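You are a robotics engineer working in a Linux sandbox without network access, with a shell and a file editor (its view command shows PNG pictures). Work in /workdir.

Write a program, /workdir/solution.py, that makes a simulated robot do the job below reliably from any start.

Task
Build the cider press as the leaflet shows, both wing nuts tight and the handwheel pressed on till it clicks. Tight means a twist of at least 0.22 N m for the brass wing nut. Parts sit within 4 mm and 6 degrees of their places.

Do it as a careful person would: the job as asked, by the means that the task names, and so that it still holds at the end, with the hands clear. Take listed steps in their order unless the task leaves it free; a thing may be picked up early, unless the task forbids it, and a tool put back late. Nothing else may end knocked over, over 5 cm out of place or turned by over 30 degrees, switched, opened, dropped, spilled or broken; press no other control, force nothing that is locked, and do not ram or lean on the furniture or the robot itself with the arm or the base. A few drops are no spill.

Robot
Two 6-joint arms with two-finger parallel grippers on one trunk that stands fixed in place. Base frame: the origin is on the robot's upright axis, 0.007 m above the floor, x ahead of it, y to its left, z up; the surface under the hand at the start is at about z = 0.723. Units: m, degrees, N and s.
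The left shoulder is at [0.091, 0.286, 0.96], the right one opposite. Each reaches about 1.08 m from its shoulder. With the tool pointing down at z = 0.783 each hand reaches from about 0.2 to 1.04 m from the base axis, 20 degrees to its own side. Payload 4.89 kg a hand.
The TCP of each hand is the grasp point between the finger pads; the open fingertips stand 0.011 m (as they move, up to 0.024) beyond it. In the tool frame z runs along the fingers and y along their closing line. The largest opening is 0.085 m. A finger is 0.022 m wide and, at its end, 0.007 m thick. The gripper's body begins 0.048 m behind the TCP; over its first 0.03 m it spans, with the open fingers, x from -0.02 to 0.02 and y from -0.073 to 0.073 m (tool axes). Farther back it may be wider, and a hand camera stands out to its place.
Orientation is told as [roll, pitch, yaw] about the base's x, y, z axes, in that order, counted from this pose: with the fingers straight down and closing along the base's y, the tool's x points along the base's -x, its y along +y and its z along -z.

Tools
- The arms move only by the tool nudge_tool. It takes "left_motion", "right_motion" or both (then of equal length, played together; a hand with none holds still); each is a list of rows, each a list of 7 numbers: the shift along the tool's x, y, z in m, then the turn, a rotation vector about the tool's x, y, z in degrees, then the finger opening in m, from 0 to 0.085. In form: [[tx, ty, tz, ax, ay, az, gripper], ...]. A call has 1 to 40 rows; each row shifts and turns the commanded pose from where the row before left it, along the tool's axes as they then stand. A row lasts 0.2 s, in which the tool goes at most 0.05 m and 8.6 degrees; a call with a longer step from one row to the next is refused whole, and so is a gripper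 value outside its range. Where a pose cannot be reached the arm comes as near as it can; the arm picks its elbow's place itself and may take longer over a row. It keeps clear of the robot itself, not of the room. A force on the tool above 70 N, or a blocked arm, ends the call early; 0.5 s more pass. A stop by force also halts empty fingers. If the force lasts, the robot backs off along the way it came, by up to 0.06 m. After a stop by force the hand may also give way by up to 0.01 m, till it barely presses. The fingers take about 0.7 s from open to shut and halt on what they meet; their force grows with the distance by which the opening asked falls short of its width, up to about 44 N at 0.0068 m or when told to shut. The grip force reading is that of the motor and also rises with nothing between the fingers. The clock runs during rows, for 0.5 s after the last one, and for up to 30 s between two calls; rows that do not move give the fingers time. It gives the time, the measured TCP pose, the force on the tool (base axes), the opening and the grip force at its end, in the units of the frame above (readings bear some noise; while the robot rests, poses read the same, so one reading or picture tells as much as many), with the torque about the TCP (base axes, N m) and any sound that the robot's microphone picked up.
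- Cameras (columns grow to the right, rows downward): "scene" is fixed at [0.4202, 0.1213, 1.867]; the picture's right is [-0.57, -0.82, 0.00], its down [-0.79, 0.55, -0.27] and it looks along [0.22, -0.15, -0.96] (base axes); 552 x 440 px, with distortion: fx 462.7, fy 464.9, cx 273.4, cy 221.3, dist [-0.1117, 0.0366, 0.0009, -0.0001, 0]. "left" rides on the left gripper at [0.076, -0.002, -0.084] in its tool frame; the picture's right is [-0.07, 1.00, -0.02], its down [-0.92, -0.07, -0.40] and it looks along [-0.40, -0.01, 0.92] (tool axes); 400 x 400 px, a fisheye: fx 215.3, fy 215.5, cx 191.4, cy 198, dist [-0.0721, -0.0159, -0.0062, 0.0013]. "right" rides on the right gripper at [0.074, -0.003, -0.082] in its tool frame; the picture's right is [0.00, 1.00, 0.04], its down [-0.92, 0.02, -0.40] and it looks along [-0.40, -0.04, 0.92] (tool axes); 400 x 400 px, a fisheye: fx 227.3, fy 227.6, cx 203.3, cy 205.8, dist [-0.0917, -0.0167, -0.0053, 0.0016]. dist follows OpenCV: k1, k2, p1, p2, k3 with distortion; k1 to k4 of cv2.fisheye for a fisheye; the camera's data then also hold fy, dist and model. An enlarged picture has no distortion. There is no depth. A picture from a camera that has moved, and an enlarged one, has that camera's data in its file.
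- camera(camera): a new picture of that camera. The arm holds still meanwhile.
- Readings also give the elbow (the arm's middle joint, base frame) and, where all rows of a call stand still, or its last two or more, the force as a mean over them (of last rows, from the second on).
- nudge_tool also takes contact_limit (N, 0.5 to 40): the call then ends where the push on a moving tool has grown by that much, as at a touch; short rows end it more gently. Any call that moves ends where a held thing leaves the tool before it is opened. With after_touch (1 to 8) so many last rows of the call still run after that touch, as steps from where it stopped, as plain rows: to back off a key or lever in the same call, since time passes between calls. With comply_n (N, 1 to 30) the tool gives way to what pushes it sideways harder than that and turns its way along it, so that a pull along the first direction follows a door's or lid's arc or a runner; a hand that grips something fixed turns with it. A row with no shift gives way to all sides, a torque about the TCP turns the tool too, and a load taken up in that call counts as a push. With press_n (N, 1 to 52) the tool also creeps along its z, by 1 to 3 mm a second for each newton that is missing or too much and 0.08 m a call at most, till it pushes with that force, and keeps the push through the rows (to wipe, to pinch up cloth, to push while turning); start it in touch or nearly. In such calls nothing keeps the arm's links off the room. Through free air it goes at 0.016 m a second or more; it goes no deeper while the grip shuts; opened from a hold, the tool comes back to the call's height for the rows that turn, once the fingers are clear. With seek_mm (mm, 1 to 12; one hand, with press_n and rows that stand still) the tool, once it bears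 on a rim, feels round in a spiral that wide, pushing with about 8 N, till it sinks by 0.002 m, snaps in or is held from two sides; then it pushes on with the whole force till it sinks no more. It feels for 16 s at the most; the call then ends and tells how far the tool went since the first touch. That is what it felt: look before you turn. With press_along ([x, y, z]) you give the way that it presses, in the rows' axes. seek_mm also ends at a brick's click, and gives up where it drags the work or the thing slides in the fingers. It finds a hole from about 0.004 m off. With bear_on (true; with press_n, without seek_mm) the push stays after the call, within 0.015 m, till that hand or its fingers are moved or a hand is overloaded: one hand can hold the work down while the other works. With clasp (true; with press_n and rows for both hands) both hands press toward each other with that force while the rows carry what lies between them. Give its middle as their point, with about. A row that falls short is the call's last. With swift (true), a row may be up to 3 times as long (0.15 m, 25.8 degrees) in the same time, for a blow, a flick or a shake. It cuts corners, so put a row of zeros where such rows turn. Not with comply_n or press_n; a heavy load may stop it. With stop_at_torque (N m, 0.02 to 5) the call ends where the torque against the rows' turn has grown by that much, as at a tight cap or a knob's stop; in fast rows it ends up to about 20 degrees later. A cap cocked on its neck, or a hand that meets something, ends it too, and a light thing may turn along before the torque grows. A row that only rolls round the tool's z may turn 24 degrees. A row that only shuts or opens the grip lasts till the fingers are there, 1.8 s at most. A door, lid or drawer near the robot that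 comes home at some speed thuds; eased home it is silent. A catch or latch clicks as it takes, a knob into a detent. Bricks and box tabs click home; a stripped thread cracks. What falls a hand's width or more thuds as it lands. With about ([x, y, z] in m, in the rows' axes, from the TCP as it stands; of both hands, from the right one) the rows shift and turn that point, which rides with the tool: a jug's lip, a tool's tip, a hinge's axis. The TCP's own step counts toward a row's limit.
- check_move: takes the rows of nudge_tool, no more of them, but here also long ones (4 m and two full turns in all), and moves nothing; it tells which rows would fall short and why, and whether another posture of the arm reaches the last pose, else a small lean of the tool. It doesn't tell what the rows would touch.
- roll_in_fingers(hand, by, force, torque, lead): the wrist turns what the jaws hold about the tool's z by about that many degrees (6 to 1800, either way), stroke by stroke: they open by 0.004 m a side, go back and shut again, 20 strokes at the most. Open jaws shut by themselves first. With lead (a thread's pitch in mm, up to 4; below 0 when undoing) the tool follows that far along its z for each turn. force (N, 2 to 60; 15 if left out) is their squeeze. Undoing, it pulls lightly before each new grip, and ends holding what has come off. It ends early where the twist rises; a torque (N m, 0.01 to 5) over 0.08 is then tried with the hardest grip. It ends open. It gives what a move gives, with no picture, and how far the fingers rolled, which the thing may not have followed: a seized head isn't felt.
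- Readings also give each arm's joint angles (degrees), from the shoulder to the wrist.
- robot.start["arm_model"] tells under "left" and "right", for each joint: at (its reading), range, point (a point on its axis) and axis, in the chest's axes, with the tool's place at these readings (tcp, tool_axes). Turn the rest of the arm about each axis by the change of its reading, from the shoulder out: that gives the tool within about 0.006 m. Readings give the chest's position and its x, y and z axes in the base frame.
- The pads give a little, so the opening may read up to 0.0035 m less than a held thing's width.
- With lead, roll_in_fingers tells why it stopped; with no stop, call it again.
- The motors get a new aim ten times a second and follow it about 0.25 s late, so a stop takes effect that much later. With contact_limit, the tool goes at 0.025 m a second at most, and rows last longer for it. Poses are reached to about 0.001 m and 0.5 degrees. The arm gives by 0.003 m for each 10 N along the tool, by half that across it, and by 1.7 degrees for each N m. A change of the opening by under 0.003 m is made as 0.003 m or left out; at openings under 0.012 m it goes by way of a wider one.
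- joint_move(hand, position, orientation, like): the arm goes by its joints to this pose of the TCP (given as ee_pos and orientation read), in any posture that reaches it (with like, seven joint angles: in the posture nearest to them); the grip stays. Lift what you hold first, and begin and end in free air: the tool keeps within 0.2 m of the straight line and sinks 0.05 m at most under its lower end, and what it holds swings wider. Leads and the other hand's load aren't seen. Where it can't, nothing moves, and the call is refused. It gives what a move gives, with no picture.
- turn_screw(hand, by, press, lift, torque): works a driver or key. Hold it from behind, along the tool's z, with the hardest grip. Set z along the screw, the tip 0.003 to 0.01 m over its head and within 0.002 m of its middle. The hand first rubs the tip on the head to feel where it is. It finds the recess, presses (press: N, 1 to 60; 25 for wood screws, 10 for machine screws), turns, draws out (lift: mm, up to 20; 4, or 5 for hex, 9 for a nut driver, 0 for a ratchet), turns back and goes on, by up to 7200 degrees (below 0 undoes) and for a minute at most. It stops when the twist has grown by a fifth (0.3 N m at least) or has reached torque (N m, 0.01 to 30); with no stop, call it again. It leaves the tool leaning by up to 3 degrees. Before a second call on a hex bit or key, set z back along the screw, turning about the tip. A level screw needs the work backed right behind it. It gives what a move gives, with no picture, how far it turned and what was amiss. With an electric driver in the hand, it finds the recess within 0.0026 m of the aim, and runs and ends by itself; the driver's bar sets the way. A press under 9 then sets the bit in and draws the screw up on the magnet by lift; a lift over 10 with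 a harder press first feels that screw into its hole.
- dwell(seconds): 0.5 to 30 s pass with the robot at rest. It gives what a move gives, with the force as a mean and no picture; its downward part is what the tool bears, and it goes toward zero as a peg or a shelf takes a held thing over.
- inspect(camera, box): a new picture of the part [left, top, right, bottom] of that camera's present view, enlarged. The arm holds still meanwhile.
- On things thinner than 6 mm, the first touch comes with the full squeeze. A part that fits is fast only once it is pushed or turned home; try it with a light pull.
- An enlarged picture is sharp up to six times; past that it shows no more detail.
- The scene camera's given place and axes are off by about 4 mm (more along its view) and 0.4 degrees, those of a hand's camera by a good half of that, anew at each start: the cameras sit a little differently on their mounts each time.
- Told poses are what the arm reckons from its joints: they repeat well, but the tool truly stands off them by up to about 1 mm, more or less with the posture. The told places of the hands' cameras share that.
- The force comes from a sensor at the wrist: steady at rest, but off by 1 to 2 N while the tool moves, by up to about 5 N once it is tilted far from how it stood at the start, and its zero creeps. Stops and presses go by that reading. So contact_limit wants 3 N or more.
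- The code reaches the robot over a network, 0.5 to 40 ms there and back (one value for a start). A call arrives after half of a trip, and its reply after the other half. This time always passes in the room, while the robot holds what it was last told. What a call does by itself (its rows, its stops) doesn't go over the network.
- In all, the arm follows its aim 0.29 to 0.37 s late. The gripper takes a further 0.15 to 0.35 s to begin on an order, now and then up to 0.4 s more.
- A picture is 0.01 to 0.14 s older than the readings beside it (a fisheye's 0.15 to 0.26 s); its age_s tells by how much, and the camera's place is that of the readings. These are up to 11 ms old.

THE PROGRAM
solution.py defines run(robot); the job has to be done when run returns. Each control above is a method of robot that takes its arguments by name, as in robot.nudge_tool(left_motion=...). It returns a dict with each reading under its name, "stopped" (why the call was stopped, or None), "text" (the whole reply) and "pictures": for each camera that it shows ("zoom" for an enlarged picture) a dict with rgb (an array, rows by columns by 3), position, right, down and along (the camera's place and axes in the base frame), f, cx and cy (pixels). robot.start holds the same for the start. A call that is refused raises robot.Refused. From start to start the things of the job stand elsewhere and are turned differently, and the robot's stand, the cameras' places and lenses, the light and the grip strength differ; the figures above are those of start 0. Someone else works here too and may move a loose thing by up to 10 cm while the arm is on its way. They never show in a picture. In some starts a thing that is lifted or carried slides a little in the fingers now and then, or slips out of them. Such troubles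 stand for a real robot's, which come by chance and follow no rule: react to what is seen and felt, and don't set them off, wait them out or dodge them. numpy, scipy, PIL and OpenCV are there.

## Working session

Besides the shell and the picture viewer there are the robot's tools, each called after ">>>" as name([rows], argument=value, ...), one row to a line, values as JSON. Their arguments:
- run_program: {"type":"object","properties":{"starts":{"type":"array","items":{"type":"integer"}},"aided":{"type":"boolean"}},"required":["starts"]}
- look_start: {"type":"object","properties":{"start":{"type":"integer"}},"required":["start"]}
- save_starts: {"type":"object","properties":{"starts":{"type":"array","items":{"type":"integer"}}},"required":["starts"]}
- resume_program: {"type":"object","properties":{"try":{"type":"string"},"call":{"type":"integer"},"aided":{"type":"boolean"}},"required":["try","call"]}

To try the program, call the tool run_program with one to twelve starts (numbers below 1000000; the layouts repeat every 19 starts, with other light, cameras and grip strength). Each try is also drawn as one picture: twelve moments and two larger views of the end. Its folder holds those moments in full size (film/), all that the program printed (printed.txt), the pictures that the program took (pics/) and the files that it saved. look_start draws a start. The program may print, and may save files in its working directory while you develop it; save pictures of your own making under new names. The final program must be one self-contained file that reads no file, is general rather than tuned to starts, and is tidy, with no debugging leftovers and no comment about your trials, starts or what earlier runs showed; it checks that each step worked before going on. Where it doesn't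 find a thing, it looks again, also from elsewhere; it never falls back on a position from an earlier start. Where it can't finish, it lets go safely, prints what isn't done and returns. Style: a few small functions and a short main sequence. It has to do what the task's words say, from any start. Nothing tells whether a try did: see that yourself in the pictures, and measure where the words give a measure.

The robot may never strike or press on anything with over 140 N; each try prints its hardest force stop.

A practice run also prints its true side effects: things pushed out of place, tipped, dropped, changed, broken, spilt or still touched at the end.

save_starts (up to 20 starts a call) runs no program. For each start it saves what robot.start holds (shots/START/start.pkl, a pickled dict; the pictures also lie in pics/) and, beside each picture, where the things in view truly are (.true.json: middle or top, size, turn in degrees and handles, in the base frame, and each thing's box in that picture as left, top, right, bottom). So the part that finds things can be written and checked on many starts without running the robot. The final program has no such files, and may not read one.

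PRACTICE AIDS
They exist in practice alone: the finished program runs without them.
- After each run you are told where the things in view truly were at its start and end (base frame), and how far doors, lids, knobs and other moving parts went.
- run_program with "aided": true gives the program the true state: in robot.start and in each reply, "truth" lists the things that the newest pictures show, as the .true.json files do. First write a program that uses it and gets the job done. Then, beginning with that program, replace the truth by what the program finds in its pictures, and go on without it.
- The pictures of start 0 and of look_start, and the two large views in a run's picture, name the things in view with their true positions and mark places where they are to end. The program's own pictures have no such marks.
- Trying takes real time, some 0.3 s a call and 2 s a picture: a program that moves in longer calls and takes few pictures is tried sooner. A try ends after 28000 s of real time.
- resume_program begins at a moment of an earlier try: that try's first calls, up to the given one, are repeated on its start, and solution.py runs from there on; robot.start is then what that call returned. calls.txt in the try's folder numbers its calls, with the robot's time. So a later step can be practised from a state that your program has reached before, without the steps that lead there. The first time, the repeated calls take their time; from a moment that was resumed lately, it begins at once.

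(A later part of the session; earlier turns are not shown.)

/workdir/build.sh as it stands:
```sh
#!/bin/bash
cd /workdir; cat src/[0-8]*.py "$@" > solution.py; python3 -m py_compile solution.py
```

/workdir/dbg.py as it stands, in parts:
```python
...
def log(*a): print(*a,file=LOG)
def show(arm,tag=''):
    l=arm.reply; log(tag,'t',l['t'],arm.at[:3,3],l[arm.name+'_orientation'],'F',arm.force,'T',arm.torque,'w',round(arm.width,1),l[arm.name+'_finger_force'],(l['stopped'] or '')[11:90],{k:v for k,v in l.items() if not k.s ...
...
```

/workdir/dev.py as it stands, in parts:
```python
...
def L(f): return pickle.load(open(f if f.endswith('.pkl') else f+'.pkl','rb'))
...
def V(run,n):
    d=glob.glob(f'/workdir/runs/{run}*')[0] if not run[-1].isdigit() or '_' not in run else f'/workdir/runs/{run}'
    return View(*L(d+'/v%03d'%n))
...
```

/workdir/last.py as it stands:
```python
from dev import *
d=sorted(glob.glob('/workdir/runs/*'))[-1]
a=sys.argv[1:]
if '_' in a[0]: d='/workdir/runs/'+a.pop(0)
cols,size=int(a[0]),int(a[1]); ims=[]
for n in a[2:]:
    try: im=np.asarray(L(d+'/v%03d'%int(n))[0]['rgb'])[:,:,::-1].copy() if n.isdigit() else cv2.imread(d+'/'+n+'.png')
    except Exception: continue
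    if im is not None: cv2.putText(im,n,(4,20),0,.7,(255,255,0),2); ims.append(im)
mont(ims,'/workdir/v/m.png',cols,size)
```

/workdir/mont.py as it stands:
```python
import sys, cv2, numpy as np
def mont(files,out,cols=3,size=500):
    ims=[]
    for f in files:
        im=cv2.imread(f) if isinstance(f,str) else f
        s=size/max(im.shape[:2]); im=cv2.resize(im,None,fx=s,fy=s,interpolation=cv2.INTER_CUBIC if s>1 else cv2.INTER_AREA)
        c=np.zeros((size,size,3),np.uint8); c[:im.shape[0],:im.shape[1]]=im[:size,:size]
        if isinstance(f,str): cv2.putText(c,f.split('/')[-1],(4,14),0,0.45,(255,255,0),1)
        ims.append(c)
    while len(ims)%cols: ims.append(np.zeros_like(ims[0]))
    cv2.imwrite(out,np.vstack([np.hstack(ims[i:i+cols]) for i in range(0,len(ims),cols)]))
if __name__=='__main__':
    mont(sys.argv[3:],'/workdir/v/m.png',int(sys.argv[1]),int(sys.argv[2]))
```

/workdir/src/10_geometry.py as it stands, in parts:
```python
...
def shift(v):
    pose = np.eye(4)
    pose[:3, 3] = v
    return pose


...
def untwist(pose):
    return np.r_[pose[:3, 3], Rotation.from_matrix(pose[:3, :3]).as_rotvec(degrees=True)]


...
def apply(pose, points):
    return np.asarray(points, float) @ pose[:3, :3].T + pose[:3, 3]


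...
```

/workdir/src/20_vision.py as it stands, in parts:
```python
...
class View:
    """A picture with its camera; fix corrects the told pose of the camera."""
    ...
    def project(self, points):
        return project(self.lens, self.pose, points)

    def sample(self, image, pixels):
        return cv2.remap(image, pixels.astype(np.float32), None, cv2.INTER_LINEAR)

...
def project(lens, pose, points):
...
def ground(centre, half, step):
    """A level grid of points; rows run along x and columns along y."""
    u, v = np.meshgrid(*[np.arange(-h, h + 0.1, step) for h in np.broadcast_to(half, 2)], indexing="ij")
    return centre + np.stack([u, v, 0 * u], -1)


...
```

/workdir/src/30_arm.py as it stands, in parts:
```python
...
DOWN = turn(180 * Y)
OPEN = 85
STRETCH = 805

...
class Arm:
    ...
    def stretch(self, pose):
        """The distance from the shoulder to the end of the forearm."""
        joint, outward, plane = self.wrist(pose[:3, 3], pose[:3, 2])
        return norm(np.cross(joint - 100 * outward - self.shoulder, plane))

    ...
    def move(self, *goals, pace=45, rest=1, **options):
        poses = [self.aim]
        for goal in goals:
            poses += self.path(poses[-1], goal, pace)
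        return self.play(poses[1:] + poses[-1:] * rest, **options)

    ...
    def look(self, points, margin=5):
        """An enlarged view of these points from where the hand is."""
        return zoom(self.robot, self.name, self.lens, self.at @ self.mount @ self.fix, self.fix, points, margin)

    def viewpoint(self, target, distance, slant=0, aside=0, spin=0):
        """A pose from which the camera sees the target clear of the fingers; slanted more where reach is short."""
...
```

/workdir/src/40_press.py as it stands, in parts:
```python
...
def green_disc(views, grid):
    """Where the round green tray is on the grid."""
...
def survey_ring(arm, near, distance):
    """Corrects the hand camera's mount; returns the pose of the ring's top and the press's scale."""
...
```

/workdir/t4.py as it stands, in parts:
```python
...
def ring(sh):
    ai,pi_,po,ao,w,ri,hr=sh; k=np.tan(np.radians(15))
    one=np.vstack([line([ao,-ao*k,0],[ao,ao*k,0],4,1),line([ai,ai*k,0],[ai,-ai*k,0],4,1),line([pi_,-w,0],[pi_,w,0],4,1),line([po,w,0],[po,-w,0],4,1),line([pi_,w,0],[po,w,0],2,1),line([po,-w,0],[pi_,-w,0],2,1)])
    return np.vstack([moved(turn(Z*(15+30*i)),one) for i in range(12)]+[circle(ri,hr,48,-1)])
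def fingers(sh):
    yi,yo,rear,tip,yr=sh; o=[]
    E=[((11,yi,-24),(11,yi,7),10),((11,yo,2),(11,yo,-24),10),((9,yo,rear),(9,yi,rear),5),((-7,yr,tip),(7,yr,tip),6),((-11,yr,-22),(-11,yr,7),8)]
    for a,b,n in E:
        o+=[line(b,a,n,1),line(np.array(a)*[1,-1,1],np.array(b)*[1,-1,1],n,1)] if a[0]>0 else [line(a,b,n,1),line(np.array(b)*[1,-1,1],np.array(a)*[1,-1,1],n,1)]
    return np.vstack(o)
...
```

>>> resume_program(try="007_start0", call=24, aided=true)

```text
start 0: the program ran to its end; ended at 304 s after 128 calls; force stops 0; side effects: none; picture: runs/015_start0/film.png
truly, at the start (base frame, m): drain plate middle [0.847, 0.181, 0.748], turned -119.0 degrees; black foot hoop middle [0.875, 0.337, 0.751], turned -79.0 degrees; steel top hoop middle [0.831, -0.451, 0.742], turned -153.0 degrees; screw beam middle [0.894, -0.01, 0.78], turned -84.0 degrees; oak stave middle [0.672, 0.188, 0.786], turned 89.0 degrees; oak stave middle [0.673, 0.24, 0.786], turned 88.0 degrees; oak stave middle [0.657, 0.307, 0.786], turned -87.0 degrees; oak stave middle [0.71, 0.194, 0.786], turned -107.0 degrees; oak stave middle [0.713, 0.252, 0.786], turned 76.0 degrees; oak stave middle [0.717, 0.319, 0.786], turned 82.0 degrees; oak stave middle [0.637, -0.205, 0.786], turned 93.0 degrees; oak stave middle [0.641, -0.273, 0.786], turned 92.0 degrees; oak stave middle [0.659, -0.329, 0.786], turned 89.0 degrees; oak stave middle [0.719, -0.228, 0.786], turned 90.0 degrees; oak stave middle [0.718, -0.272, 0.786], turned 85.0 degrees; oak stave middle [0.717, -0.34, 0.786], turned 92.0 degrees
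truly, at the end (base frame, m): drain plate middle [0.847, 0.181, 0.748], turned -119.0 degrees; black foot hoop middle [0.875, 0.337, 0.751], turned -79.0 degrees; steel top hoop middle [0.831, -0.452, 0.742], turned -153.0 degrees; screw beam middle [0.735, -0.014, 0.909], turned -91.0 degrees; oak stave middle [0.672, 0.188, 0.786], turned 89.0 degrees; oak stave middle [0.673, 0.24, 0.786], turned 88.0 degrees; oak stave middle [0.657, 0.307, 0.786], turned -87.0 degrees; oak stave middle [0.71, 0.194, 0.786], turned -107.0 degrees; oak stave middle [0.713, 0.252, 0.786], turned 76.0 degrees; oak stave middle [0.717, 0.319, 0.786], turned 82.0 degrees; oak stave middle [0.637, -0.205, 0.786], turned 93.0 degrees; oak stave middle [0.641, -0.273, 0.786], turned 92.0 degrees; oak stave middle [0.659, -0.328, 0.786], turned 89.0 degrees; oak stave middle [0.72, -0.228, 0.786], turned 90.0 degrees; oak stave middle [0.719, -0.271, 0.786], turned 85.0 degrees; oak stave middle [0.717, -0.34, 0.786], turned 92.0 degrees
```

```bash
cd /workdir && d=$(ls -d runs/* | tail -1); tail -n +13 $d/log.txt | cut -c1-170 | sed 's/  */ /g'; python3 last.py 4 380 7 8 w0 w1 12 13 14 15
```

```text
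reg [array([-1.18, -0.09, -0.05]), array([-0.76, 0.6 , 0.08])]
inhand [] [ 0.33 0.36 -0.32 -0.38 0.18 -3.58] 0.6512441655653602
peck t 86.4 [737.6 99.3 959. ] [-0.7, -0.4, 84.9] F [-0.7 0.2 0.9] T [-0.03 -0.05 0. ] w 4.0 39.9 row 5 (left hand): the force on the tool changed by as much as was 
 rel [ 0.54 -0.05 0.63 -0.24 0.01 0.07]
sink t 87.6 [737.7 99.3 959. ] [-0.8, -0.4, 84.9] F [-0.8 0.6 4.4] T [-0.03 0. 0. ] w 4.0 40.0 
 rel [ 0.22 0.54 7.79 -0.28 -0.25 90.07]
turn t 92.2 [737.4 97.6 954.2] [0.8, -0.4, -95.3] F [-0.2 -0.4 4.7] T [0.1 0.05 0.03] w 4.0 39.5 
 c [737.92 98.42 927.06] [-0.28 -2.22 -4.77]
 regrip t 99.5 [737.6 98.2 953.8] [-0.1, 0.2, 84.5] F [ 0. -0.9 -0.4] T [ 0.14 -0.09 0. ] w 4.0 40.0 
turn t 104.1 [737.6 98. 953.1] [0.0, 0.0, -95.5] F [-1.7 0.3 4. ] T [ 0.01 -0.14 0.03] w 4.0 39.7 
 c [737.54 98.02 923.63] [-0.21 0.03 -0.26]
 regrip t 111.7 [737.2 97.8 953.3] [0.0, -0.2, 84.5] F [ 0.7 0.9 -0.4] T [-0.03 0.01 0. ] w 4.0 40.3 
turn t 116.0 [737.2 98. 952.9] [1.0, -0.2, -95.3] F [-0.8 -0.1 -0.6] T [-0.08 0.04 0.02] w 4.0 40.2 
 c [737.46 97.92 923.05] [ 0.35 -0.16 -0.42]
 regrip t 122.8 [737.3 98. 953. ] [-0.1, 0.0, 84.8] F [ 0.2 -0.3 0. ] T [ 0.04 -0.04 0. ] w 4.0 40.2 
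turn t 127.4 [737.4 98.1 952.5] [0.1, -0.1, -95.4] F [-0.7 -0.3 -0.1] T [ 0.06 -0.1 0.02] w 4.0 39.9 
 c [737.37 97.99 922.75] [ 0.01 0.05 -0.51]
 regrip t 134.2 [737.5 98. 952.6] [0.2, 0.0, 84.5] F [ 0.3 0.2 -0.1] T [-0.02 -0.01 -0.01] w 4.0 39.9 
turn t 138.4 [737.5 98.2 952. ] [0.0, -0.1, -95.4] F [ 0.7 -0.1 -0.2] T [0.03 0.03 0.03] w 4.0 40.1 
 c [737.5 98.08 922.29] [ 0.14 0.11 -0.61]
 regrip t 145.2 [737.5 98.1 951.9] [0.0, 0.0, 84.5] F [-0.5 0.3 -0.2] T [-0.02 0.05 0.01] w 4.0 39.7 
turn t 149.4 [737.3 98.3 951.3] [0.1, -0.2, -95.6] F [0. 0.3 0. ] T [-0.02 0. 0.03] w 4.0 40.5 
 c [737.4 98.18 921.59] [-0.11 0.09 -0.58]
 regrip t 156.3 [737.3 98.2 951.3] [-0.2, -0.1, 84.5] F [0.1 0.5 1.8] T [ 0.01 -0.03 -0.01] w 4.0 39.7 
turn t 160.9 [737.4 97.9 950.6] [0.1, 0.0, -95.5] F [ 0.1 -0.6 0. ] T [0.1 0.04 0.02] w 4.0 40.0 
 c [737.44 98.06 921.04] [ 0.04 -0.46 -0.88]
 regrip t 167.9 [737.4 97.7 950.7] [0.1, 0.0, 84.4] F [ 0.2 -0.5 0. ] T [ 0.08 0.01 -0.02] w 4.0 39.7 
turn t 173.3 [737.5 98.2 950.1] [0.0, 0.1, -95.6] F [ 0. 0.3 -0.1] T [0.02 0. 0.01] w 4.0 39.6 
 c [737.44 97.97 920.4 ] [ 0.14 0.63 -0.61]
 regrip t 180.4 [737.5 98.2 949.8] [0.0, 0.2, 84.3] F [ 0.9 0. -0.2] T [0.04 0.12 0.01] w 4.0 40.4 
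turn t 188.2 [737.4 98.2 949.5] [0.1, 0.1, -95.7] F [ 0.1 0.1 -0.4] T [0. 0.03 0.02] w 4.0 40.1 
 c [737.52 98.18 919.62] [-0.11 0.16 -0.32]
 regrip t 195.6 [737.5 98.1 949.5] [0.2, 0.1, 84.4] F [ 0.1 0.4 -0.1] T [-0.04 -0.01 0.01] w 4.0 40.2 
turn t 204.3 [737.4 98.2 948.7] [0.1, 0.0, -95.5] F [-0.3 -0.5 -2.2] T [ 0.05 -0.03 0. ] w 4.0 40.1 
 c [737.41 98.12 918.99] [ 0.02 0.05 -1.01]
 regrip t 212.1 [737.3 98.4 948.5] [-0.2, 0.3, 84.6] F [ 0.5 -0.1 0. ] T [ 0.05 0.1 -0.02] w 4.0 40.4 
turn t 223.2 [737.2 98.1 947.8] [0.0, 0.0, -95.5] F [ 0. -0.8 -0.1] T [0.11 0.03 0.02] w 4.0 40.4 
 c [737.32 98.12 918.15] [-0.24 -0.2 -0.71]
 regrip t 231.3 [737.4 97.8 947.3] [0.0, -0.3, 84.3] F [-2.1 0.4 -0.1] T [0.01 0.03 0.01] w 4.0 40.1 
turn t 239.9 [737.2 98.5 946.6] [0.0, -0.1, -95.7] F [-0.6 0.1 -0.4] T [-0.02 -0.07 0.01] w 4.0 40.3 
 c [737.17 98.23 916.93] [-0.07 0.46 -0.73]
 regrip t 247.9 [737.2 98.7 946.8] [0.1, 0.0, 84.3] F [ 1.2 -0.2 -0.2] T [ 0.06 -0.02 -0.01] w 4.0 40.1 
turn t 249.2 [737.2 98.6 946.8] [0.0, -0.1, 74.0] F [0.7 0.6 0. ] T [ 0.32 -0.05 -0.09] w 4.0 39.7 row 4 (left hand): the torque grew by the amount asked; the commanded 
 c [737.28 98.7 916.79] [0.02 0.03 0.02]
step t 250.4 [737.2 98.6 946.8] [0.0, -0.1, 72.1] F [-0.3 -0.1 -0.5] T [ 0.32 -0.14 0.11] w 4.0 40.1 
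step t 251.6 [737.2 98.6 946.8] [0.0, -0.1, 70.3] F [ 0.9 -0.5 0.3] T [-0.21 0.21 0.12] w 4.0 39.8 
step t 252.8 [737.2 98.6 946.8] [0.0, -0.1, 68.4] F [ 0.2 -0.7 -0.1] T [-0.16 0.07 0.11] w 4.0 39.9 
step t 254.0 [737.2 98.6 946.8] [0.0, -0.1, 66.5] F [-0.1 -0.4 0. ] T [ 0.26 -0.07 0.18] w 4.0 40.1 
step t 255.2 [737.3 98.6 946.8] [0.0, -0.1, 64.3] F [ 0.3 -0.5 -0.2] T [-0.29 0.12 0.2 ] w 4.0 40.0 
step t 256.4 [737.3 98.6 946.8] [-0.1, -0.1, 62.6] F [ 0. -0.7 0.4] T [ 0.29 -0.05 0.28] w 4.0 40.0 
step t 257.6 [737.3 98.6 946.8] [-0.1, -0.2, 60.5] F [ 0.1 0.7 -0.3] T [-0.19 0.04 0.36] w 4.0 40.0 
step t 258.8 [737.3 98.6 946.8] [-0.1, -0.1, 58.6] F [ 0.6 -0.4 -0.1] T [ 0.34 -0.07 0.39] w 4.0 40.2 
step t 260.0 [737.3 98.6 946.8] [-0.1, -0.1, 56.8] F [-0.1 -1.3 -0.3] T [0.02 0.06 0.35] w 4.0 39.9 
step t 261.2 [737.3 98.6 946.8] [-0.1, -0.1, 55.0] F [ 0.8 0.8 -0.4] T [-0.39 0.26 0.44] w 4.0 40.4 
step t 262.4 [737.3 98.6 946.8] [-0.2, -0.1, 53.0] F [ 0.2 -0.4 -0.1] T [-0.27 0.19 0.51] w 4.4 39.9 
step t 263.7 [737.3 98.6 946.8] [-0.2, -0.1, 51.2] F [ 0.3 -1. -0.2] T [-0.18 0.24 0.53] w 4.4 40.3 
step t 264.9 [737.4 98.6 946.8] [-0.1, -0.1, 49.1] F [0.7 0.3 0.6] T [-0.32 0.22 0.59] w 4.4 40.4 
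step t 266.1 [737.4 98.6 946.8] [-0.1, -0.1, 47.2] F [ 0.2 0.2 -0.1] T [-0.3 0.23 0.63] w 4.4 40.3 
wheel [ 871.46 -214.63 734.5 0. 0. 0. ] 0.643609050887908
grip t 282.4 [ 871. -214.8 764.8] [0.0, 0.0, 0.2] F [-0.3 -0.3 2.4] T [ 0.06 -0.01 0.01] w 56.1 43.5 
reg [array([-1.03, 0.16, -0.33]), array([-0.12, 0. , -0.35])]
inhand [] [ 0.14 -0.3 -0.02 0.19 1.1 0. ] 0.7026404972613353
peck t 290.6 [734.8 -13.9 976.2] [0.2, -1.1, -1.1] F [-0.3 -0.7 -0.5] T [ 0.04 -0.02 0. ] w 56.1 43.2 
 rel [ 0.07 -0.36 -8.33 0.01 0. 0.1 ]
press t 292.4 [735. -13.7 975.4] [0.2, -1.0, -1.1] F [-1. -1. 9.2] T [-0.03 0.16 0.01] w 56.1 43.9 
 rel [ 0.21 -0.16 -9.13 0.01 0.1 0.1 ] [-1.58, -1.67, 8.19]
press t 294.2 [735.1 -13.6 975.2] [0.2, -1.1, -1.1] F [-4.7 -4. 18.5] T [-0.05 0.14 0.01] w 56.1 43.4 
 rel [ 0.36 -0.06 -9.33 0.01 0. 0.1 ] [-3.68, -3.24, 17.41]
press t 296.1 [735.1 -13.6 974.9] [0.2, -1.5, -1.1] F [-5.9 -4.2 29.3] T [-0.14 0.08 0. ] w 56.1 43.3 
 rel [ 0.57 -0.05 -9.62 0.01 -0.4 0.1 ] [-5.16, -4.0, 27.68]
press t 297.9 [736. -13.7 967.5] [0.3, -1.8, -1.1] F [-4.8 -3.1 31.9] T [-0.07 0.04 0.05] w 55.7 42.0 {'heard': 'snap'}
 rel [ 1.63 -0.08 -17.02 0.11 -0.7 0.11] [-5.69, -4.39, 32.32]
press t 300.5 [737.6 -13.6 937.4] [0.6, -1.3, -1.3] F [ 0.9 0.9 19.9] T [-0.08 0.12 0.05] w 60.1 34.4 
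 rel [ 2.96 0.22 -47.13 0.41 -0.2 -0.09] [-0.94, -2.48, 27.46]
pull t 301.4 [737.6 -13.6 937.3] [0.5, -1.2, -1.3] F [2.3 2.7 1.2] T [0.11 0.05 0.03] w 60.5 34.0 row 2 (right hand): the force on the tool changed by as much as was aske
```

View /workdir/v/m.png

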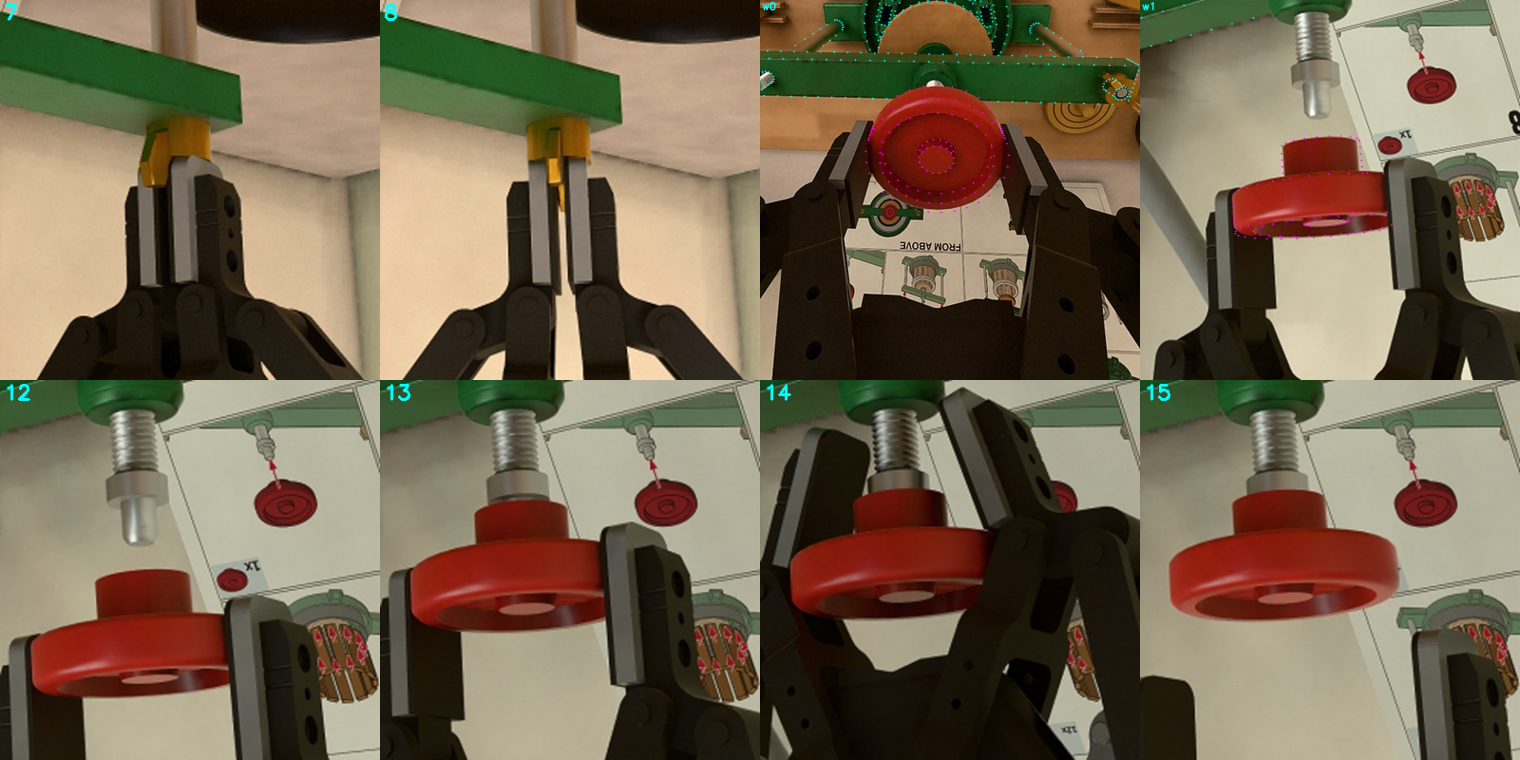

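```bash
cd /workdir
python3 - <<'E'
from dev import *
T=L('truth.pkl')
class R: start=L('shots/0/start.pkl')
arms=[Arm(R,n) for n in ('left','right')]
print(type(T), (list(T.items())[0][1].keys() if isinstance(T,dict) and isinstance(list(T.values())[0],dict) else str(T[0])[:200]))
for s in range(20):
    st=L(f'shots/{s}/start.pkl'); b=green_disc([View(p) for p in st['pictures'].values()],ground(np.array([800,50,778]),[300,500],3))
    print(s,b[:2],[[int(a.stretch(shift([b[0],b[1]+y,z])@DOWN)) for y,z in ((110,975),(0,1010),(-110,975))] for a in arms], np.round(st['left_ee_pos'],2),np.round(st['right_ee_pos'],2))
E
```

```text
<class 'dict'> dict_keys(['base', 'things'])
0 [731. -18.] [[684, 749, 798], [777, 731, 670]] [0.65 0.42 1.06] [ 0.7  -0.27  1.01]
1 [776. 183.] [[666, 705, 730], [937, 876, 801]] [0.49 0.56 1.08] [ 0.56 -0.06  1.04]
2 [806.  75.] [[718, 768, 805], [889, 837, 772]] [0.5  0.33 1.  ] [ 0.6  -0.11  1.08]
3 [734.  69.] [[655, 710, 750], [832, 778, 709]] [0.66 0.47 1.04] [ 0.56 -0.05  1.09]
4 [806.  36.] [[730, 784, 825], [865, 817, 756]] [0.6  0.48 1.07] [ 0.55 -0.11  1.02]
5 [761. 153.] [[658, 701, 731], [906, 847, 773]] [0.42 0.44 1.08] [ 0.56 -0.01  1.  ]
6 [749. -24.] [[702, 766, 815], [787, 743, 683]] [0.64 0.29 1.08] [ 0.54 -0.16  1.02]
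7 [848.  63.] [[759, 809, 846], [913, 865, 803]] [0.62 0.41 1.02] [ 0.43 -0.54  1.04]
8 [797.  78.] [[709, 759, 796], [884, 832, 766]] [0.52 0.4  1.05] [ 0.56 -0.07  1.1 ]
9 [761.  66.] [[680, 734, 773], [850, 797, 730]] [0.53 0.38 1.04] [ 0.56 -0.05  1.07]
10 [767. -63.] [[734, 800, 852], [780, 740, 686]] [0.62 0.38 1.  ] [ 0.55 -0.11  1.08]
11 [734. 135.] [[637, 684, 717], [875, 816, 742]] [0.5  0.41 1.01] [ 0.59 -0.11  1.  ]
12 [755. -27.] [[708, 772, 821], [790, 746, 688]] [0.63 0.29 1.07] [ 0.54 -0.13  1.04]
13 [737. 123.] [[643, 691, 725], [869, 811, 738]] [0.64 0.45 1.09] [ 0.56 -0.03  1.09]
14 [836. 168.] [[724, 762, 788], [969, 912, 841]] [0.52 0.42 1.  ] [ 0.56 -0.05  1.08]
15 [746. 135.] [[648, 694, 727], [884, 825, 751]] [0.51 0.45 1.1 ] [ 0.56 -0.01  1.01]
16 [818. 219.] [[700, 733, 753], [991, 929, 854]] [0.55 0.59 1.02] [ 0.61 -0.05  1.  ]
17 [749. 123.] [[653, 701, 735], [878, 820, 748]] [0.49 0.46 1.09] [ 0.56 -0.03  1.08]
18 [812. -15.] [[753, 812, 858], [841, 798, 742]] [0.55 0.37 1.05] [ 0.54 -0.16  1.06]
19 [728.   0.] [[674, 737, 785], [785, 737, 674]] [0.61 0.29 0.99] [ 0.53 -0.18  1.08]
```

```bash
cd /workdir
sed -i 's/^STRETCH = 805/STRETCH = 811/' src/30_arm.py
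cat > e7.py <<'E'
def run(robot):
    arms=[Arm(robot,n) for n in ('left','right')]
    park=lambda a:a.move(shift([520,a.side*480,1100])@DOWN)
    for a in arms: park(a)
    near=green_disc([View(p) for p in robot.start['pictures'].values()],ground(np.array([800,50,778]),[300,500],3))
    for a in arms:
        a.ring,a.scale=survey_ring(a,near,360); log(untwist(a.ring),a.scale,untwist(a.fix))
        B=a.ring@shift(-37*a.scale*Z)
        for aside in (14,-14):
            a.move(a.viewpoint(apply(B,[40,a.side*250,0]),450,12,aside*a.side),rest=2); show(a)
            for x,y in product((-70,160),(130,390)):
                a.look(apply(B,ground(np.array([x,a.side*y,0]),[125,140],10).reshape(-1,3)))
        park(a)
    pickle.dump(([(a.ring,a.scale) for a in arms],robot.camera(camera='scene')['truth']),open('cal.pkl','wb'))
E
./build.sh dbg.py e7.py
```

```text
(no output)
```

>>> run_program(starts=[1,4,5,8,12,13,14,26], aided=true)

```text
start 1: the program ran to its end; ended at 47 s after 45 calls; force stops 0; side effects: none; picture: runs/016_start1/film.png
truly, at the start (base frame, m): drain plate middle [0.909, 0.45, 0.748], turned 53.0 degrees; black foot hoop middle [0.8, 0.584, 0.752], turned -47.0 degrees; steel top hoop middle [0.882, -0.18, 0.743], turned 95.0 degrees; screw beam middle [0.939, 0.197, 0.78], turned 98.0 degrees; oak stave middle [0.712, 0.373, 0.786], turned 89.0 degrees; oak stave middle [0.73, 0.423, 0.786], turned 97.0 degrees; oak stave middle [0.713, 0.489, 0.786], turned 89.0 degrees; oak stave middle [0.752, 0.376, 0.786], turned 80.0 degrees; oak stave middle [0.77, 0.43, 0.786], turned 89.0 degrees; oak stave middle [0.745, 0.487, 0.786], turned 72.0 degrees; oak stave middle [0.706, -0.022, 0.786], turned -93.0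 degrees; oak stave middle [0.706, -0.08, 0.786], turned 89.0 degrees; oak stave middle [0.705, -0.138, 0.786], turned 90.0 degrees; oak stave middle [0.771, 0.006, 0.786], turned 71.0 degrees; oak stave middle [0.742, -0.071, 0.786], turned 102.0 degrees; oak stave middle [0.74, -0.146, 0.786], turned 78.0 degrees
truly, at the end (base frame, m): drain plate middle [0.909, 0.45, 0.748], turned 53.0 degrees; black foot hoop middle [0.8, 0.584, 0.752], turned -47.0 degrees; steel top hoop middle [0.882, -0.18, 0.743], turned 95.0 degrees; screw beam middle [0.939, 0.197, 0.78], turned 98.0 degrees; oak stave middle [0.712, 0.373, 0.786], turned 89.0 degrees; oak stave middle [0.73, 0.423, 0.786], turned 97.0 degrees; oak stave middle [0.713, 0.489, 0.786], turned 89.0 degrees; oak stave middle [0.752, 0.376, 0.786], turned 80.0 degrees; oak stave middle [0.77, 0.43, 0.786], turned 89.0 degrees; oak stave middle [0.745, 0.487, 0.786], turned 72.0 degrees; oak stave middle [0.706, -0.022, 0.786], turned -93.0 degrees; oak stave middle [0.706, -0.08, 0.786], turned 89.0 degrees; oak stave middle [0.705, -0.138, 0.786], turned 90.0 degrees; oak stave middle [0.771, 0.006, 0.786], turned 71.0 degrees; oak stave middle [0.742, -0.071, 0.786], turned 102.0 degrees; oak stave middle [0.74, -0.146, 0.786], turned 78.0 degrees

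start 4: the program ran to its end; ended at 47 s after 45 calls; force stops 0; side effects: none; picture: runs/016_start4/film.png
truly, at the start (base frame, m): drain plate middle [0.936, 0.233, 0.762], turned 140.0 degrees; black foot hoop middle [0.976, 0.469, 0.762], turned -113.0 degrees; steel top hoop middle [0.869, -0.407, 0.757], turned -43.0 degrees; screw beam middle [0.941, 0.028, 0.794], turned 86.0 degrees; oak stave middle [0.751, 0.244, 0.8], turned 84.0 degrees; oak stave middle [0.74, 0.295, 0.8], turned 86.0 degrees; oak stave middle [0.763, 0.35, 0.8], turned 84.0 degrees; oak stave middle [0.807, 0.201, 0.8], turned -85.0 degrees; oak stave middle [0.813, 0.274, 0.8], turned -94.0 degrees; oak stave middle [0.798, 0.353, 0.8], turned 80.0 degrees; oak stave middle [0.685, -0.165, 0.8], turned 103.0 degrees; oak stave middle [0.704, -0.216, 0.8], turned 84.0 degrees; oak stave middle [0.681, -0.267, 0.8], turned 83.0 degrees; oak stave middle [0.767, -0.164, 0.8], turned 85.0 degrees; oak stave middle [0.761, -0.221, 0.8], turned 84.0 degrees; oak stave middle [0.732, -0.291, 0.8], turned -93.0 degrees
truly, at the end (base frame, m): drain plate middle [0.936, 0.233, 0.762], turned 140.0 degrees; black foot hoop middle [0.976, 0.469, 0.762], turned -113.0 degrees; steel top hoop middle [0.869, -0.407, 0.757], turned -43.0 degrees; screw beam middle [0.941, 0.028, 0.794], turned 86.0 degrees; oak stave middle [0.751, 0.244, 0.8], turned 84.0 degrees; oak stave middle [0.74, 0.295, 0.8], turned 86.0 degrees; oak stave middle [0.763, 0.35, 0.8], turned 84.0 degrees; oak stave middle [0.807, 0.201, 0.8], turned -85.0 degrees; oak stave middle [0.813, 0.274, 0.8], turned -94.0 degrees; oak stave middle [0.798, 0.353, 0.8], turned 80.0 degrees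; oak stave middle [0.685, -0.165, 0.8], turned 103.0 degrees; oak stave middle [0.704, -0.216, 0.8], turned 84.0 degrees; oak stave middle [0.681, -0.267, 0.8], turned 83.0 degrees; oak stave middle [0.767, -0.164, 0.8], turned 85.0 degrees; oak stave middle [0.761, -0.221, 0.8], turned 84.0 degrees; oak stave middle [0.732, -0.291, 0.8], turned -93.0 degrees

start 5: the program ran to its end; ended at 47 s after 45 calls; force stops 0; side effects: none; picture: runs/016_start5/film.png
truly, at the start (base frame, m): drain plate middle [0.854, 0.359, 0.753], turned 42.0 degrees; black foot hoop middle [0.88, 0.552, 0.756], turned 3.0 degrees; steel top hoop middle [0.884, -0.29, 0.746], turned 76.0 degrees; screw beam middle [0.912, 0.178, 0.785], turned -75.0 degrees; oak stave middle [0.687, 0.349, 0.791], turned 95.0 degrees; oak stave middle [0.685, 0.4, 0.791], turned -89.0 degrees; oak stave middle [0.681, 0.474, 0.791], turned 92.0 degrees; oak stave middle [0.746, 0.344, 0.791], turned -86.0 degrees; oak stave middle [0.743, 0.402, 0.791], turned 93.0 degrees; oak stave middle [0.716, 0.461, 0.791], turned 103.0 degrees; oak stave middle [0.706, -0.056, 0.791], turned 93.0 degrees; oak stave middle [0.709, -0.114, 0.791], turned 93.0 degrees; oak stave middle [0.693, -0.194, 0.791], turned 105.0 degrees; oak stave middle [0.744, -0.044, 0.791], turned 78.0 degrees; oak stave middle [0.767, -0.112, 0.791], turned 93.0 degrees; oak stave middle [0.749, -0.15, 0.791], turned 111.0 degrees
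truly, at the end (base frame, m): drain plate middle [0.854, 0.359, 0.753], turned 42.0 degrees; black foot hoop middle [0.88, 0.552, 0.756], turned 3.0 degrees; steel top hoop middle [0.884, -0.29, 0.746], turned 76.0 degrees; screw beam middle [0.912, 0.178, 0.785], turned -75.0 degrees; oak stave middle [0.687, 0.349, 0.791], turned 95.0 degrees; oak stave middle [0.685, 0.4, 0.791], turned -89.0 degrees; oak stave middle [0.681, 0.474, 0.791], turned 92.0 degrees; oak stave middle [0.746, 0.344, 0.791], turned -86.0 degrees; oak stave middle [0.743, 0.402, 0.791], turned 93.0 degrees; oak stave middle [0.716, 0.461, 0.791], turned 103.0 degrees; oak stave middle [0.706, -0.056, 0.791], turned 93.0 degrees; oak stave middle [0.709, -0.114, 0.791], turned 93.0 degrees; oak stave middle [0.693, -0.194, 0.791], turned 105.0 degrees; oak stave middle [0.744, -0.044, 0.791], turned 78.0 degrees; oak stave middle [0.767, -0.112, 0.791], turned 93.0 degrees; oak stave middle [0.749, -0.15, 0.791], turned 111.0 degrees

start 8: the program ran to its end; ended at 49 s after 45 calls; force stops 0; side effects: none; picture: runs/016_start8/film.png
truly, at the start (base frame, m): drain plate middle [0.911, 0.287, 0.761], turned -95.0 degrees; black foot hoop middle [1.01, 0.451, 0.761], turned -95.0 degrees; steel top hoop middle [0.886, -0.13, 0.756], turned -66.0 degrees; screw beam middle [0.964, 0.062, 0.792], turned 86.0 degrees; oak stave middle [0.739, 0.282, 0.798], turned 91.0 degrees; oak stave middle [0.738, 0.34, 0.798], turned 91.0 degrees; oak stave middle [0.738, 0.397, 0.798], turned -89.0 degrees; oak stave middle [0.796, 0.283, 0.798], turned 91.0 degrees; oak stave middle [0.775, 0.338, 0.798], turned -110.0 degrees; oak stave middle [0.794, 0.425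, 0.798], turned 79.0 degrees; oak stave middle [0.744, -0.085, 0.798], turned 88.0 degrees; oak stave middle [0.745, -0.167, 0.798], turned 91.0 degrees; oak stave middle [0.746, -0.224, 0.798], turned 91.0 degrees; oak stave middle [0.801, -0.109, 0.798], turned 91.0 degrees; oak stave middle [0.785, -0.166, 0.798], turned 84.0 degrees; oak stave middle [0.785, -0.208, 0.798], turned 85.0 degrees
truly, at the end (base frame, m): drain plate middle [0.911, 0.287, 0.761], turned -95.0 degrees; black foot hoop middle [1.01, 0.451, 0.761], turned -95.0 degrees; steel top hoop middle [0.886, -0.13, 0.756], turned -66.0 degrees; screw beam middle [0.964, 0.062, 0.792], turned 86.0 degrees; oak stave middle [0.739, 0.282, 0.798], turned 91.0 degrees; oak stave middle [0.738, 0.34, 0.798], turned 91.0 degrees; oak stave middle [0.738, 0.397, 0.798], turned -89.0 degrees; oak stave middle [0.796, 0.283, 0.798], turned 91.0 degrees; oak stave middle [0.775, 0.338, 0.798], turned -110.0 degrees; oak stave middle [0.794, 0.425, 0.798], turned 79.0 degrees; oak stave middle [0.744, -0.085, 0.798], turned 88.0 degrees; oak stave middle [0.745, -0.167, 0.798], turned 91.0 degrees; oak stave middle [0.746, -0.224, 0.798], turned 91.0 degrees; oak stave middle [0.801, -0.109, 0.798], turned 91.0 degrees; oak stave middle [0.785, -0.166, 0.798], turned 84.0 degrees; oak stave middle [0.785, -0.208, 0.798], turned 85.0 degrees

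start 12: the program ran to its end; ended at 48 s after 45 calls; force stops 0; side effects: none; picture: runs/016_start12/film.png
truly, at the start (base frame, m): drain plate middle [0.853, 0.143, 0.753], turned -72.0 degrees; black foot hoop middle [0.863, 0.389, 0.756], turned 38.0 degrees; steel top hoop middle [0.863, -0.379, 0.748], turned 17.0 degrees; screw beam middle [0.921, -0.046, 0.785], turned -90.0 degrees; oak stave middle [0.694, 0.178, 0.791], turned 86.0 degrees; oak stave middle [0.698, 0.245, 0.791], turned 87.0 degrees; oak stave middle [0.701, 0.289, 0.791], turned 86.0 degrees; oak stave middle [0.734, 0.158, 0.791], turned -92.0 degrees; oak stave middle [0.756, 0.226, 0.791], turned 86.0 degrees; oak stave middle [0.76, 0.285, 0.791], turned 86.0 degrees; oak stave middle [0.646, -0.228, 0.791], turned 99.0 degrees; oak stave middle [0.664, -0.273, 0.791], turned -93.0 degrees; oak stave middle [0.639, -0.361, 0.791], turned 93.0 degrees; oak stave middle [0.726, -0.236, 0.791], turned 88.0 degrees; oak stave middle [0.739, -0.293, 0.791], turned 87.0 degrees; oak stave middle [0.698, -0.343, 0.791], turned 102.0 degrees
truly, at the end (base frame, m): drain plate middle [0.853, 0.143, 0.753], turned -72.0 degrees; black foot hoop middle [0.863, 0.389, 0.756], turned 38.0 degrees; steel top hoop middle [0.863, -0.379, 0.748], turned 17.0 degrees; screw beam middle [0.921, -0.046, 0.785], turned -90.0 degrees; oak stave middle [0.694, 0.178, 0.791], turned 86.0 degrees; oak stave middle [0.698, 0.245, 0.791], turned 87.0 degrees; oak stave middle [0.701, 0.289, 0.791], turned 86.0 degrees; oak stave middle [0.734, 0.158, 0.791], turned -92.0 degrees; oak stave middle [0.756, 0.226, 0.791], turned 86.0 degrees; oak stave middle [0.76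, 0.285, 0.791], turned 86.0 degrees; oak stave middle [0.646, -0.228, 0.791], turned 99.0 degrees; oak stave middle [0.664, -0.273, 0.791], turned -93.0 degrees; oak stave middle [0.639, -0.361, 0.791], turned 93.0 degrees; oak stave middle [0.726, -0.236, 0.791], turned 88.0 degrees; oak stave middle [0.739, -0.293, 0.791], turned 87.0 degrees; oak stave middle [0.698, -0.343, 0.791], turned 102.0 degrees

start 13: the program ran to its end; ended at 48 s after 45 calls; force stops 0; side effects: none; picture: runs/016_start13/film.png
truly, at the start (base frame, m): drain plate middle [0.807, 0.354, 0.752], turned 26.0 degrees; black foot hoop middle [0.783, 0.565, 0.753], turned -46.0 degrees; steel top hoop middle [0.846, -0.224, 0.747], turned 158.0 degrees; screw beam middle [0.879, 0.129, 0.784], turned 104.0 degrees; oak stave middle [0.634, 0.31, 0.79], turned 77.0 degrees; oak stave middle [0.654, 0.358, 0.79], turned 91.0 degrees; oak stave middle [0.626, 0.44, 0.79], turned 81.0 degrees; oak stave middle [0.714, 0.312, 0.79], turned -87.0 degrees; oak stave middle [0.711, 0.362, 0.79], turned 89.0 degrees; oak stave middle [0.708, 0.428, 0.79], turned 93.0 degrees; oak stave middle [0.69, -0.075, 0.79], turned 93.0 degrees; oak stave middle [0.677, -0.142, 0.79], turned 96.0 degrees; oak stave middle [0.659, -0.211, 0.79], turned 91.0 degrees; oak stave middle [0.711, -0.091, 0.79], turned -105.0 degrees; oak stave middle [0.734, -0.14, 0.79], turned 93.0 degrees; oak stave middle [0.736, -0.181, 0.79], turned -86.0 degrees
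truly, at the end (base frame, m): drain plate middle [0.807, 0.354, 0.752], turned 26.0 degrees; black foot hoop middle [0.783, 0.565, 0.753], turned -46.0 degrees; steel top hoop middle [0.846, -0.224, 0.747], turned 158.0 degrees; screw beam middle [0.879, 0.129, 0.784], turned 104.0 degrees; oak stave middle [0.634, 0.31, 0.79], turned 77.0 degrees; oak stave middle [0.654, 0.358, 0.79], turned 91.0 degrees; oak stave middle [0.626, 0.44, 0.79], turned 81.0 degrees; oak stave middle [0.714, 0.312, 0.79], turned -87.0 degrees; oak stave middle [0.711, 0.362, 0.79], turned 89.0 degrees; oak stave middle [0.708, 0.428, 0.79], turned 93.0 degrees; oak stave middle [0.69, -0.075, 0.79], turned 93.0 degrees; oak stave middle [0.677, -0.142, 0.79], turned 96.0 degrees; oak stave middle [0.659, -0.211, 0.79], turned 91.0 degrees; oak stave middle [0.711, -0.091, 0.79], turned -105.0 degrees; oak stave middle [0.734, -0.14, 0.79], turned 93.0 degrees; oak stave middle [0.736, -0.181, 0.79], turned -86.0 degrees

start 14: the program ran to its end; ended at 47 s after 45 calls; force stops 0; side effects: none; picture: runs/016_start14/film.png
truly, at the start (base frame, m): drain plate middle [0.923, 0.386, 0.749], turned -127.0 degrees; black foot hoop middle [0.861, 0.616, 0.749], turned 163.0 degrees; steel top hoop middle [1.041, -0.209, 0.742], turned -171.0 degrees; screw beam middle [0.991, 0.195, 0.78], turned 122.0 degrees; oak stave middle [0.772, 0.345, 0.786], turned -85.0 degrees; oak stave middle [0.77, 0.402, 0.786], turned 114.0 degrees; oak stave middle [0.721, 0.469, 0.786], turned 87.0 degrees; oak stave middle [0.811, 0.359, 0.786], turned 95.0 degrees; oak stave middle [0.806, 0.417, 0.786], turned 95.0 degrees; oak stave middle [0.782, 0.482, 0.786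], turned -80.0 degrees; oak stave middle [0.792, -0.037, 0.786], turned 95.0 degrees; oak stave middle [0.776, -0.091, 0.786], turned 98.0 degrees; oak stave middle [0.803, -0.174, 0.786], turned 90.0 degrees; oak stave middle [0.849, -0.031, 0.786], turned 95.0 degrees; oak stave middle [0.854, -0.089, 0.786], turned 95.0 degrees; oak stave middle [0.834, -0.152, 0.786], turned -69.0 degrees
truly, at the end (base frame, m): drain plate middle [0.923, 0.386, 0.749], turned -127.0 degrees; black foot hoop middle [0.861, 0.616, 0.749], turned 163.0 degrees; steel top hoop middle [1.041, -0.209, 0.742], turned -171.0 degrees; screw beam middle [0.991, 0.195, 0.78], turned 122.0 degrees; oak stave middle [0.772, 0.345, 0.786], turned -85.0 degrees; oak stave middle [0.77, 0.402, 0.786], turned 114.0 degrees; oak stave middle [0.721, 0.469, 0.786], turned 87.0 degrees; oak stave middle [0.811, 0.359, 0.786], turned 95.0 degrees; oak stave middle [0.806, 0.417, 0.786], turned 95.0 degrees; oak stave middle [0.782, 0.482, 0.786], turned -80.0 degrees; oak stave middle [0.792, -0.037, 0.786], turned 95.0 degrees; oak stave middle [0.776, -0.091, 0.786], turned 98.0 degrees; oak stave middle [0.803, -0.174, 0.786], turned 90.0 degrees; oak stave middle [0.849, -0.031, 0.786], turned 95.0 degrees; oak stave middle [0.854, -0.089, 0.786], turned 95.0 degrees; oak stave middle [0.834, -0.152, 0.786], turned -69.0 degrees

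start 26: the program ran to its end; ended at 48 s after 45 calls; force stops 0; side effects: none; picture: runs/016_start26/film.png
truly, at the start (base frame, m): drain plate middle [0.975, 0.255, 0.764], turned -168.0 degrees; black foot hoop middle [1.002, 0.408, 0.767], turned -110.0 degrees; steel top hoop middle [0.941, -0.298, 0.759], turned -64.0 degrees; screw beam middle [1.014, 0.03, 0.794], turned -77.0 degrees; oak stave middle [0.811, 0.268, 0.8], turned 86.0 degrees; oak stave middle [0.815, 0.316, 0.8], turned 81.0 degrees; oak stave middle [0.804, 0.364, 0.8], turned 85.0 degrees; oak stave middle [0.858, 0.226, 0.8], turned 70.0 degrees; oak stave middle [0.871, 0.311, 0.8], turned -94.0 degrees; oak stave middle [0.87, 0.395, 0.8], turned 82.0 degrees; oak stave middle [0.756, -0.102, 0.8], turned 83.0 degrees; oak stave middle [0.766, -0.178, 0.8], turned 84.0 degrees; oak stave middle [0.741, -0.232, 0.8], turned 73.0 degrees; oak stave middle [0.825, -0.149, 0.8], turned 85.0 degrees; oak stave middle [0.822, -0.183, 0.8], turned 84.0 degrees; oak stave middle [0.79, -0.237, 0.8], turned 97.0 degrees
truly, at the end (base frame, m): drain plate middle [0.975, 0.255, 0.764], turned -168.0 degrees; black foot hoop middle [1.002, 0.408, 0.767], turned -110.0 degrees; steel top hoop middle [0.941, -0.298, 0.759], turned -64.0 degrees; screw beam middle [1.014, 0.03, 0.794], turned -77.0 degrees; oak stave middle [0.811, 0.268, 0.8], turned 86.0 degrees; oak stave middle [0.815, 0.316, 0.8], turned 81.0 degrees; oak stave middle [0.804, 0.364, 0.8], turned 85.0 degrees; oak stave middle [0.858, 0.226, 0.8], turned 70.0 degrees; oak stave middle [0.871, 0.311, 0.8], turned -94.0 degrees; oak stave middle [0.87, 0.395, 0.8], turned 82.0 degrees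; oak stave middle [0.756, -0.102, 0.8], turned 83.0 degrees; oak stave middle [0.766, -0.178, 0.8], turned 84.0 degrees; oak stave middle [0.741, -0.232, 0.8], turned 73.0 degrees; oak stave middle [0.825, -0.149, 0.8], turned 85.0 degrees; oak stave middle [0.822, -0.183, 0.8], turned 84.0 degrees; oak stave middle [0.79, -0.237, 0.8], turned 97.0 degrees
```

```bash
cd /workdir
cat > t9.py <<'E'
from dev import *
out=[]
for s in (1,4,5,8,12,13,14,26):
    run=f'016_start{s}'; cal,tr=L(f'runs/{run}/cal'); B=cal[0][0]@shift(-37*cal[0][1]*Z); print(s,untwist(cal[0][0])[[0,1,2,5]],(untwist(cal[1][0])-untwist(cal[0][0]))[[0,1,2,5]],round(cal[0][1],3),round(cal[1][1],3))
    g=apply(B,ground(np.array([70,0,0]),[290,570],1.2)); im=np.zeros(g.shape,np.float32)
    for n in (7,8,9,10,21,22,23,24):
        v=V(run,n); p=v.project(g); m=(v.sample(v.clear,p)>.99)&(((g[...,1]-B[1,3])>0)==(n<20)); im[m]=v.sample(v.rgb,p)[m]
    im=np.ascontiguousarray((255*(im/255)**.8).astype(np.uint8)[::-1,::-1,::-1]); cv2.putText(im,str(s),(4,20),0,.7,(255,255,0),2); out.append(im)
cv2.imwrite('v/m.png',np.vstack([np.hstack(out[i:i+2]) for i in range(0,8,2)]))
print([ (V(run,n).eye-B[:3,3]) for n in (7,11,21,25)])
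E
python3 t9.py
```

```text
1 [776.91 173.12 774.35  -0.63] [-0.16  0.87 -0.31 -0.32] 1.011 1.011
4 [797.88  31.52 786.42  -5.99] [ 1.01  0.16  2.26 -0.  ] 1.009 1.008
5 [764.63 145.95 777.87   2.51] [ 0.45  0.2  -0.34 -0.06] 1.017 1.018
8 [807.99  86.01 785.05   0.55] [ 0.25  0.99 -0.71  0.04] 1.001 1.001
12 [748.64 -35.22 778.49  -3.68] [ 0.29  0.01 -0.12 -0.06] 1.031 1.032
13 [732.22 116.51 776.72   2.58] [ 0.15 -0.3   0.38 -0.13] 1.009 1.009
14 [839.59 164.02 772.4    5.33] [0.33 0.82 1.47 0.19] 1.005 1.004
26 [854.88  62.27 786.76  -5.58] [ 1.33  0.41  0.66 -0.  ] 0.981 0.982
[array([-69.32, 153.08, 420.12]), array([-41.85, 366.25, 420.44]), array([-118.2 , -179.48,  424.05]), array([ -59.01, -387.  ,  424.11])]
```

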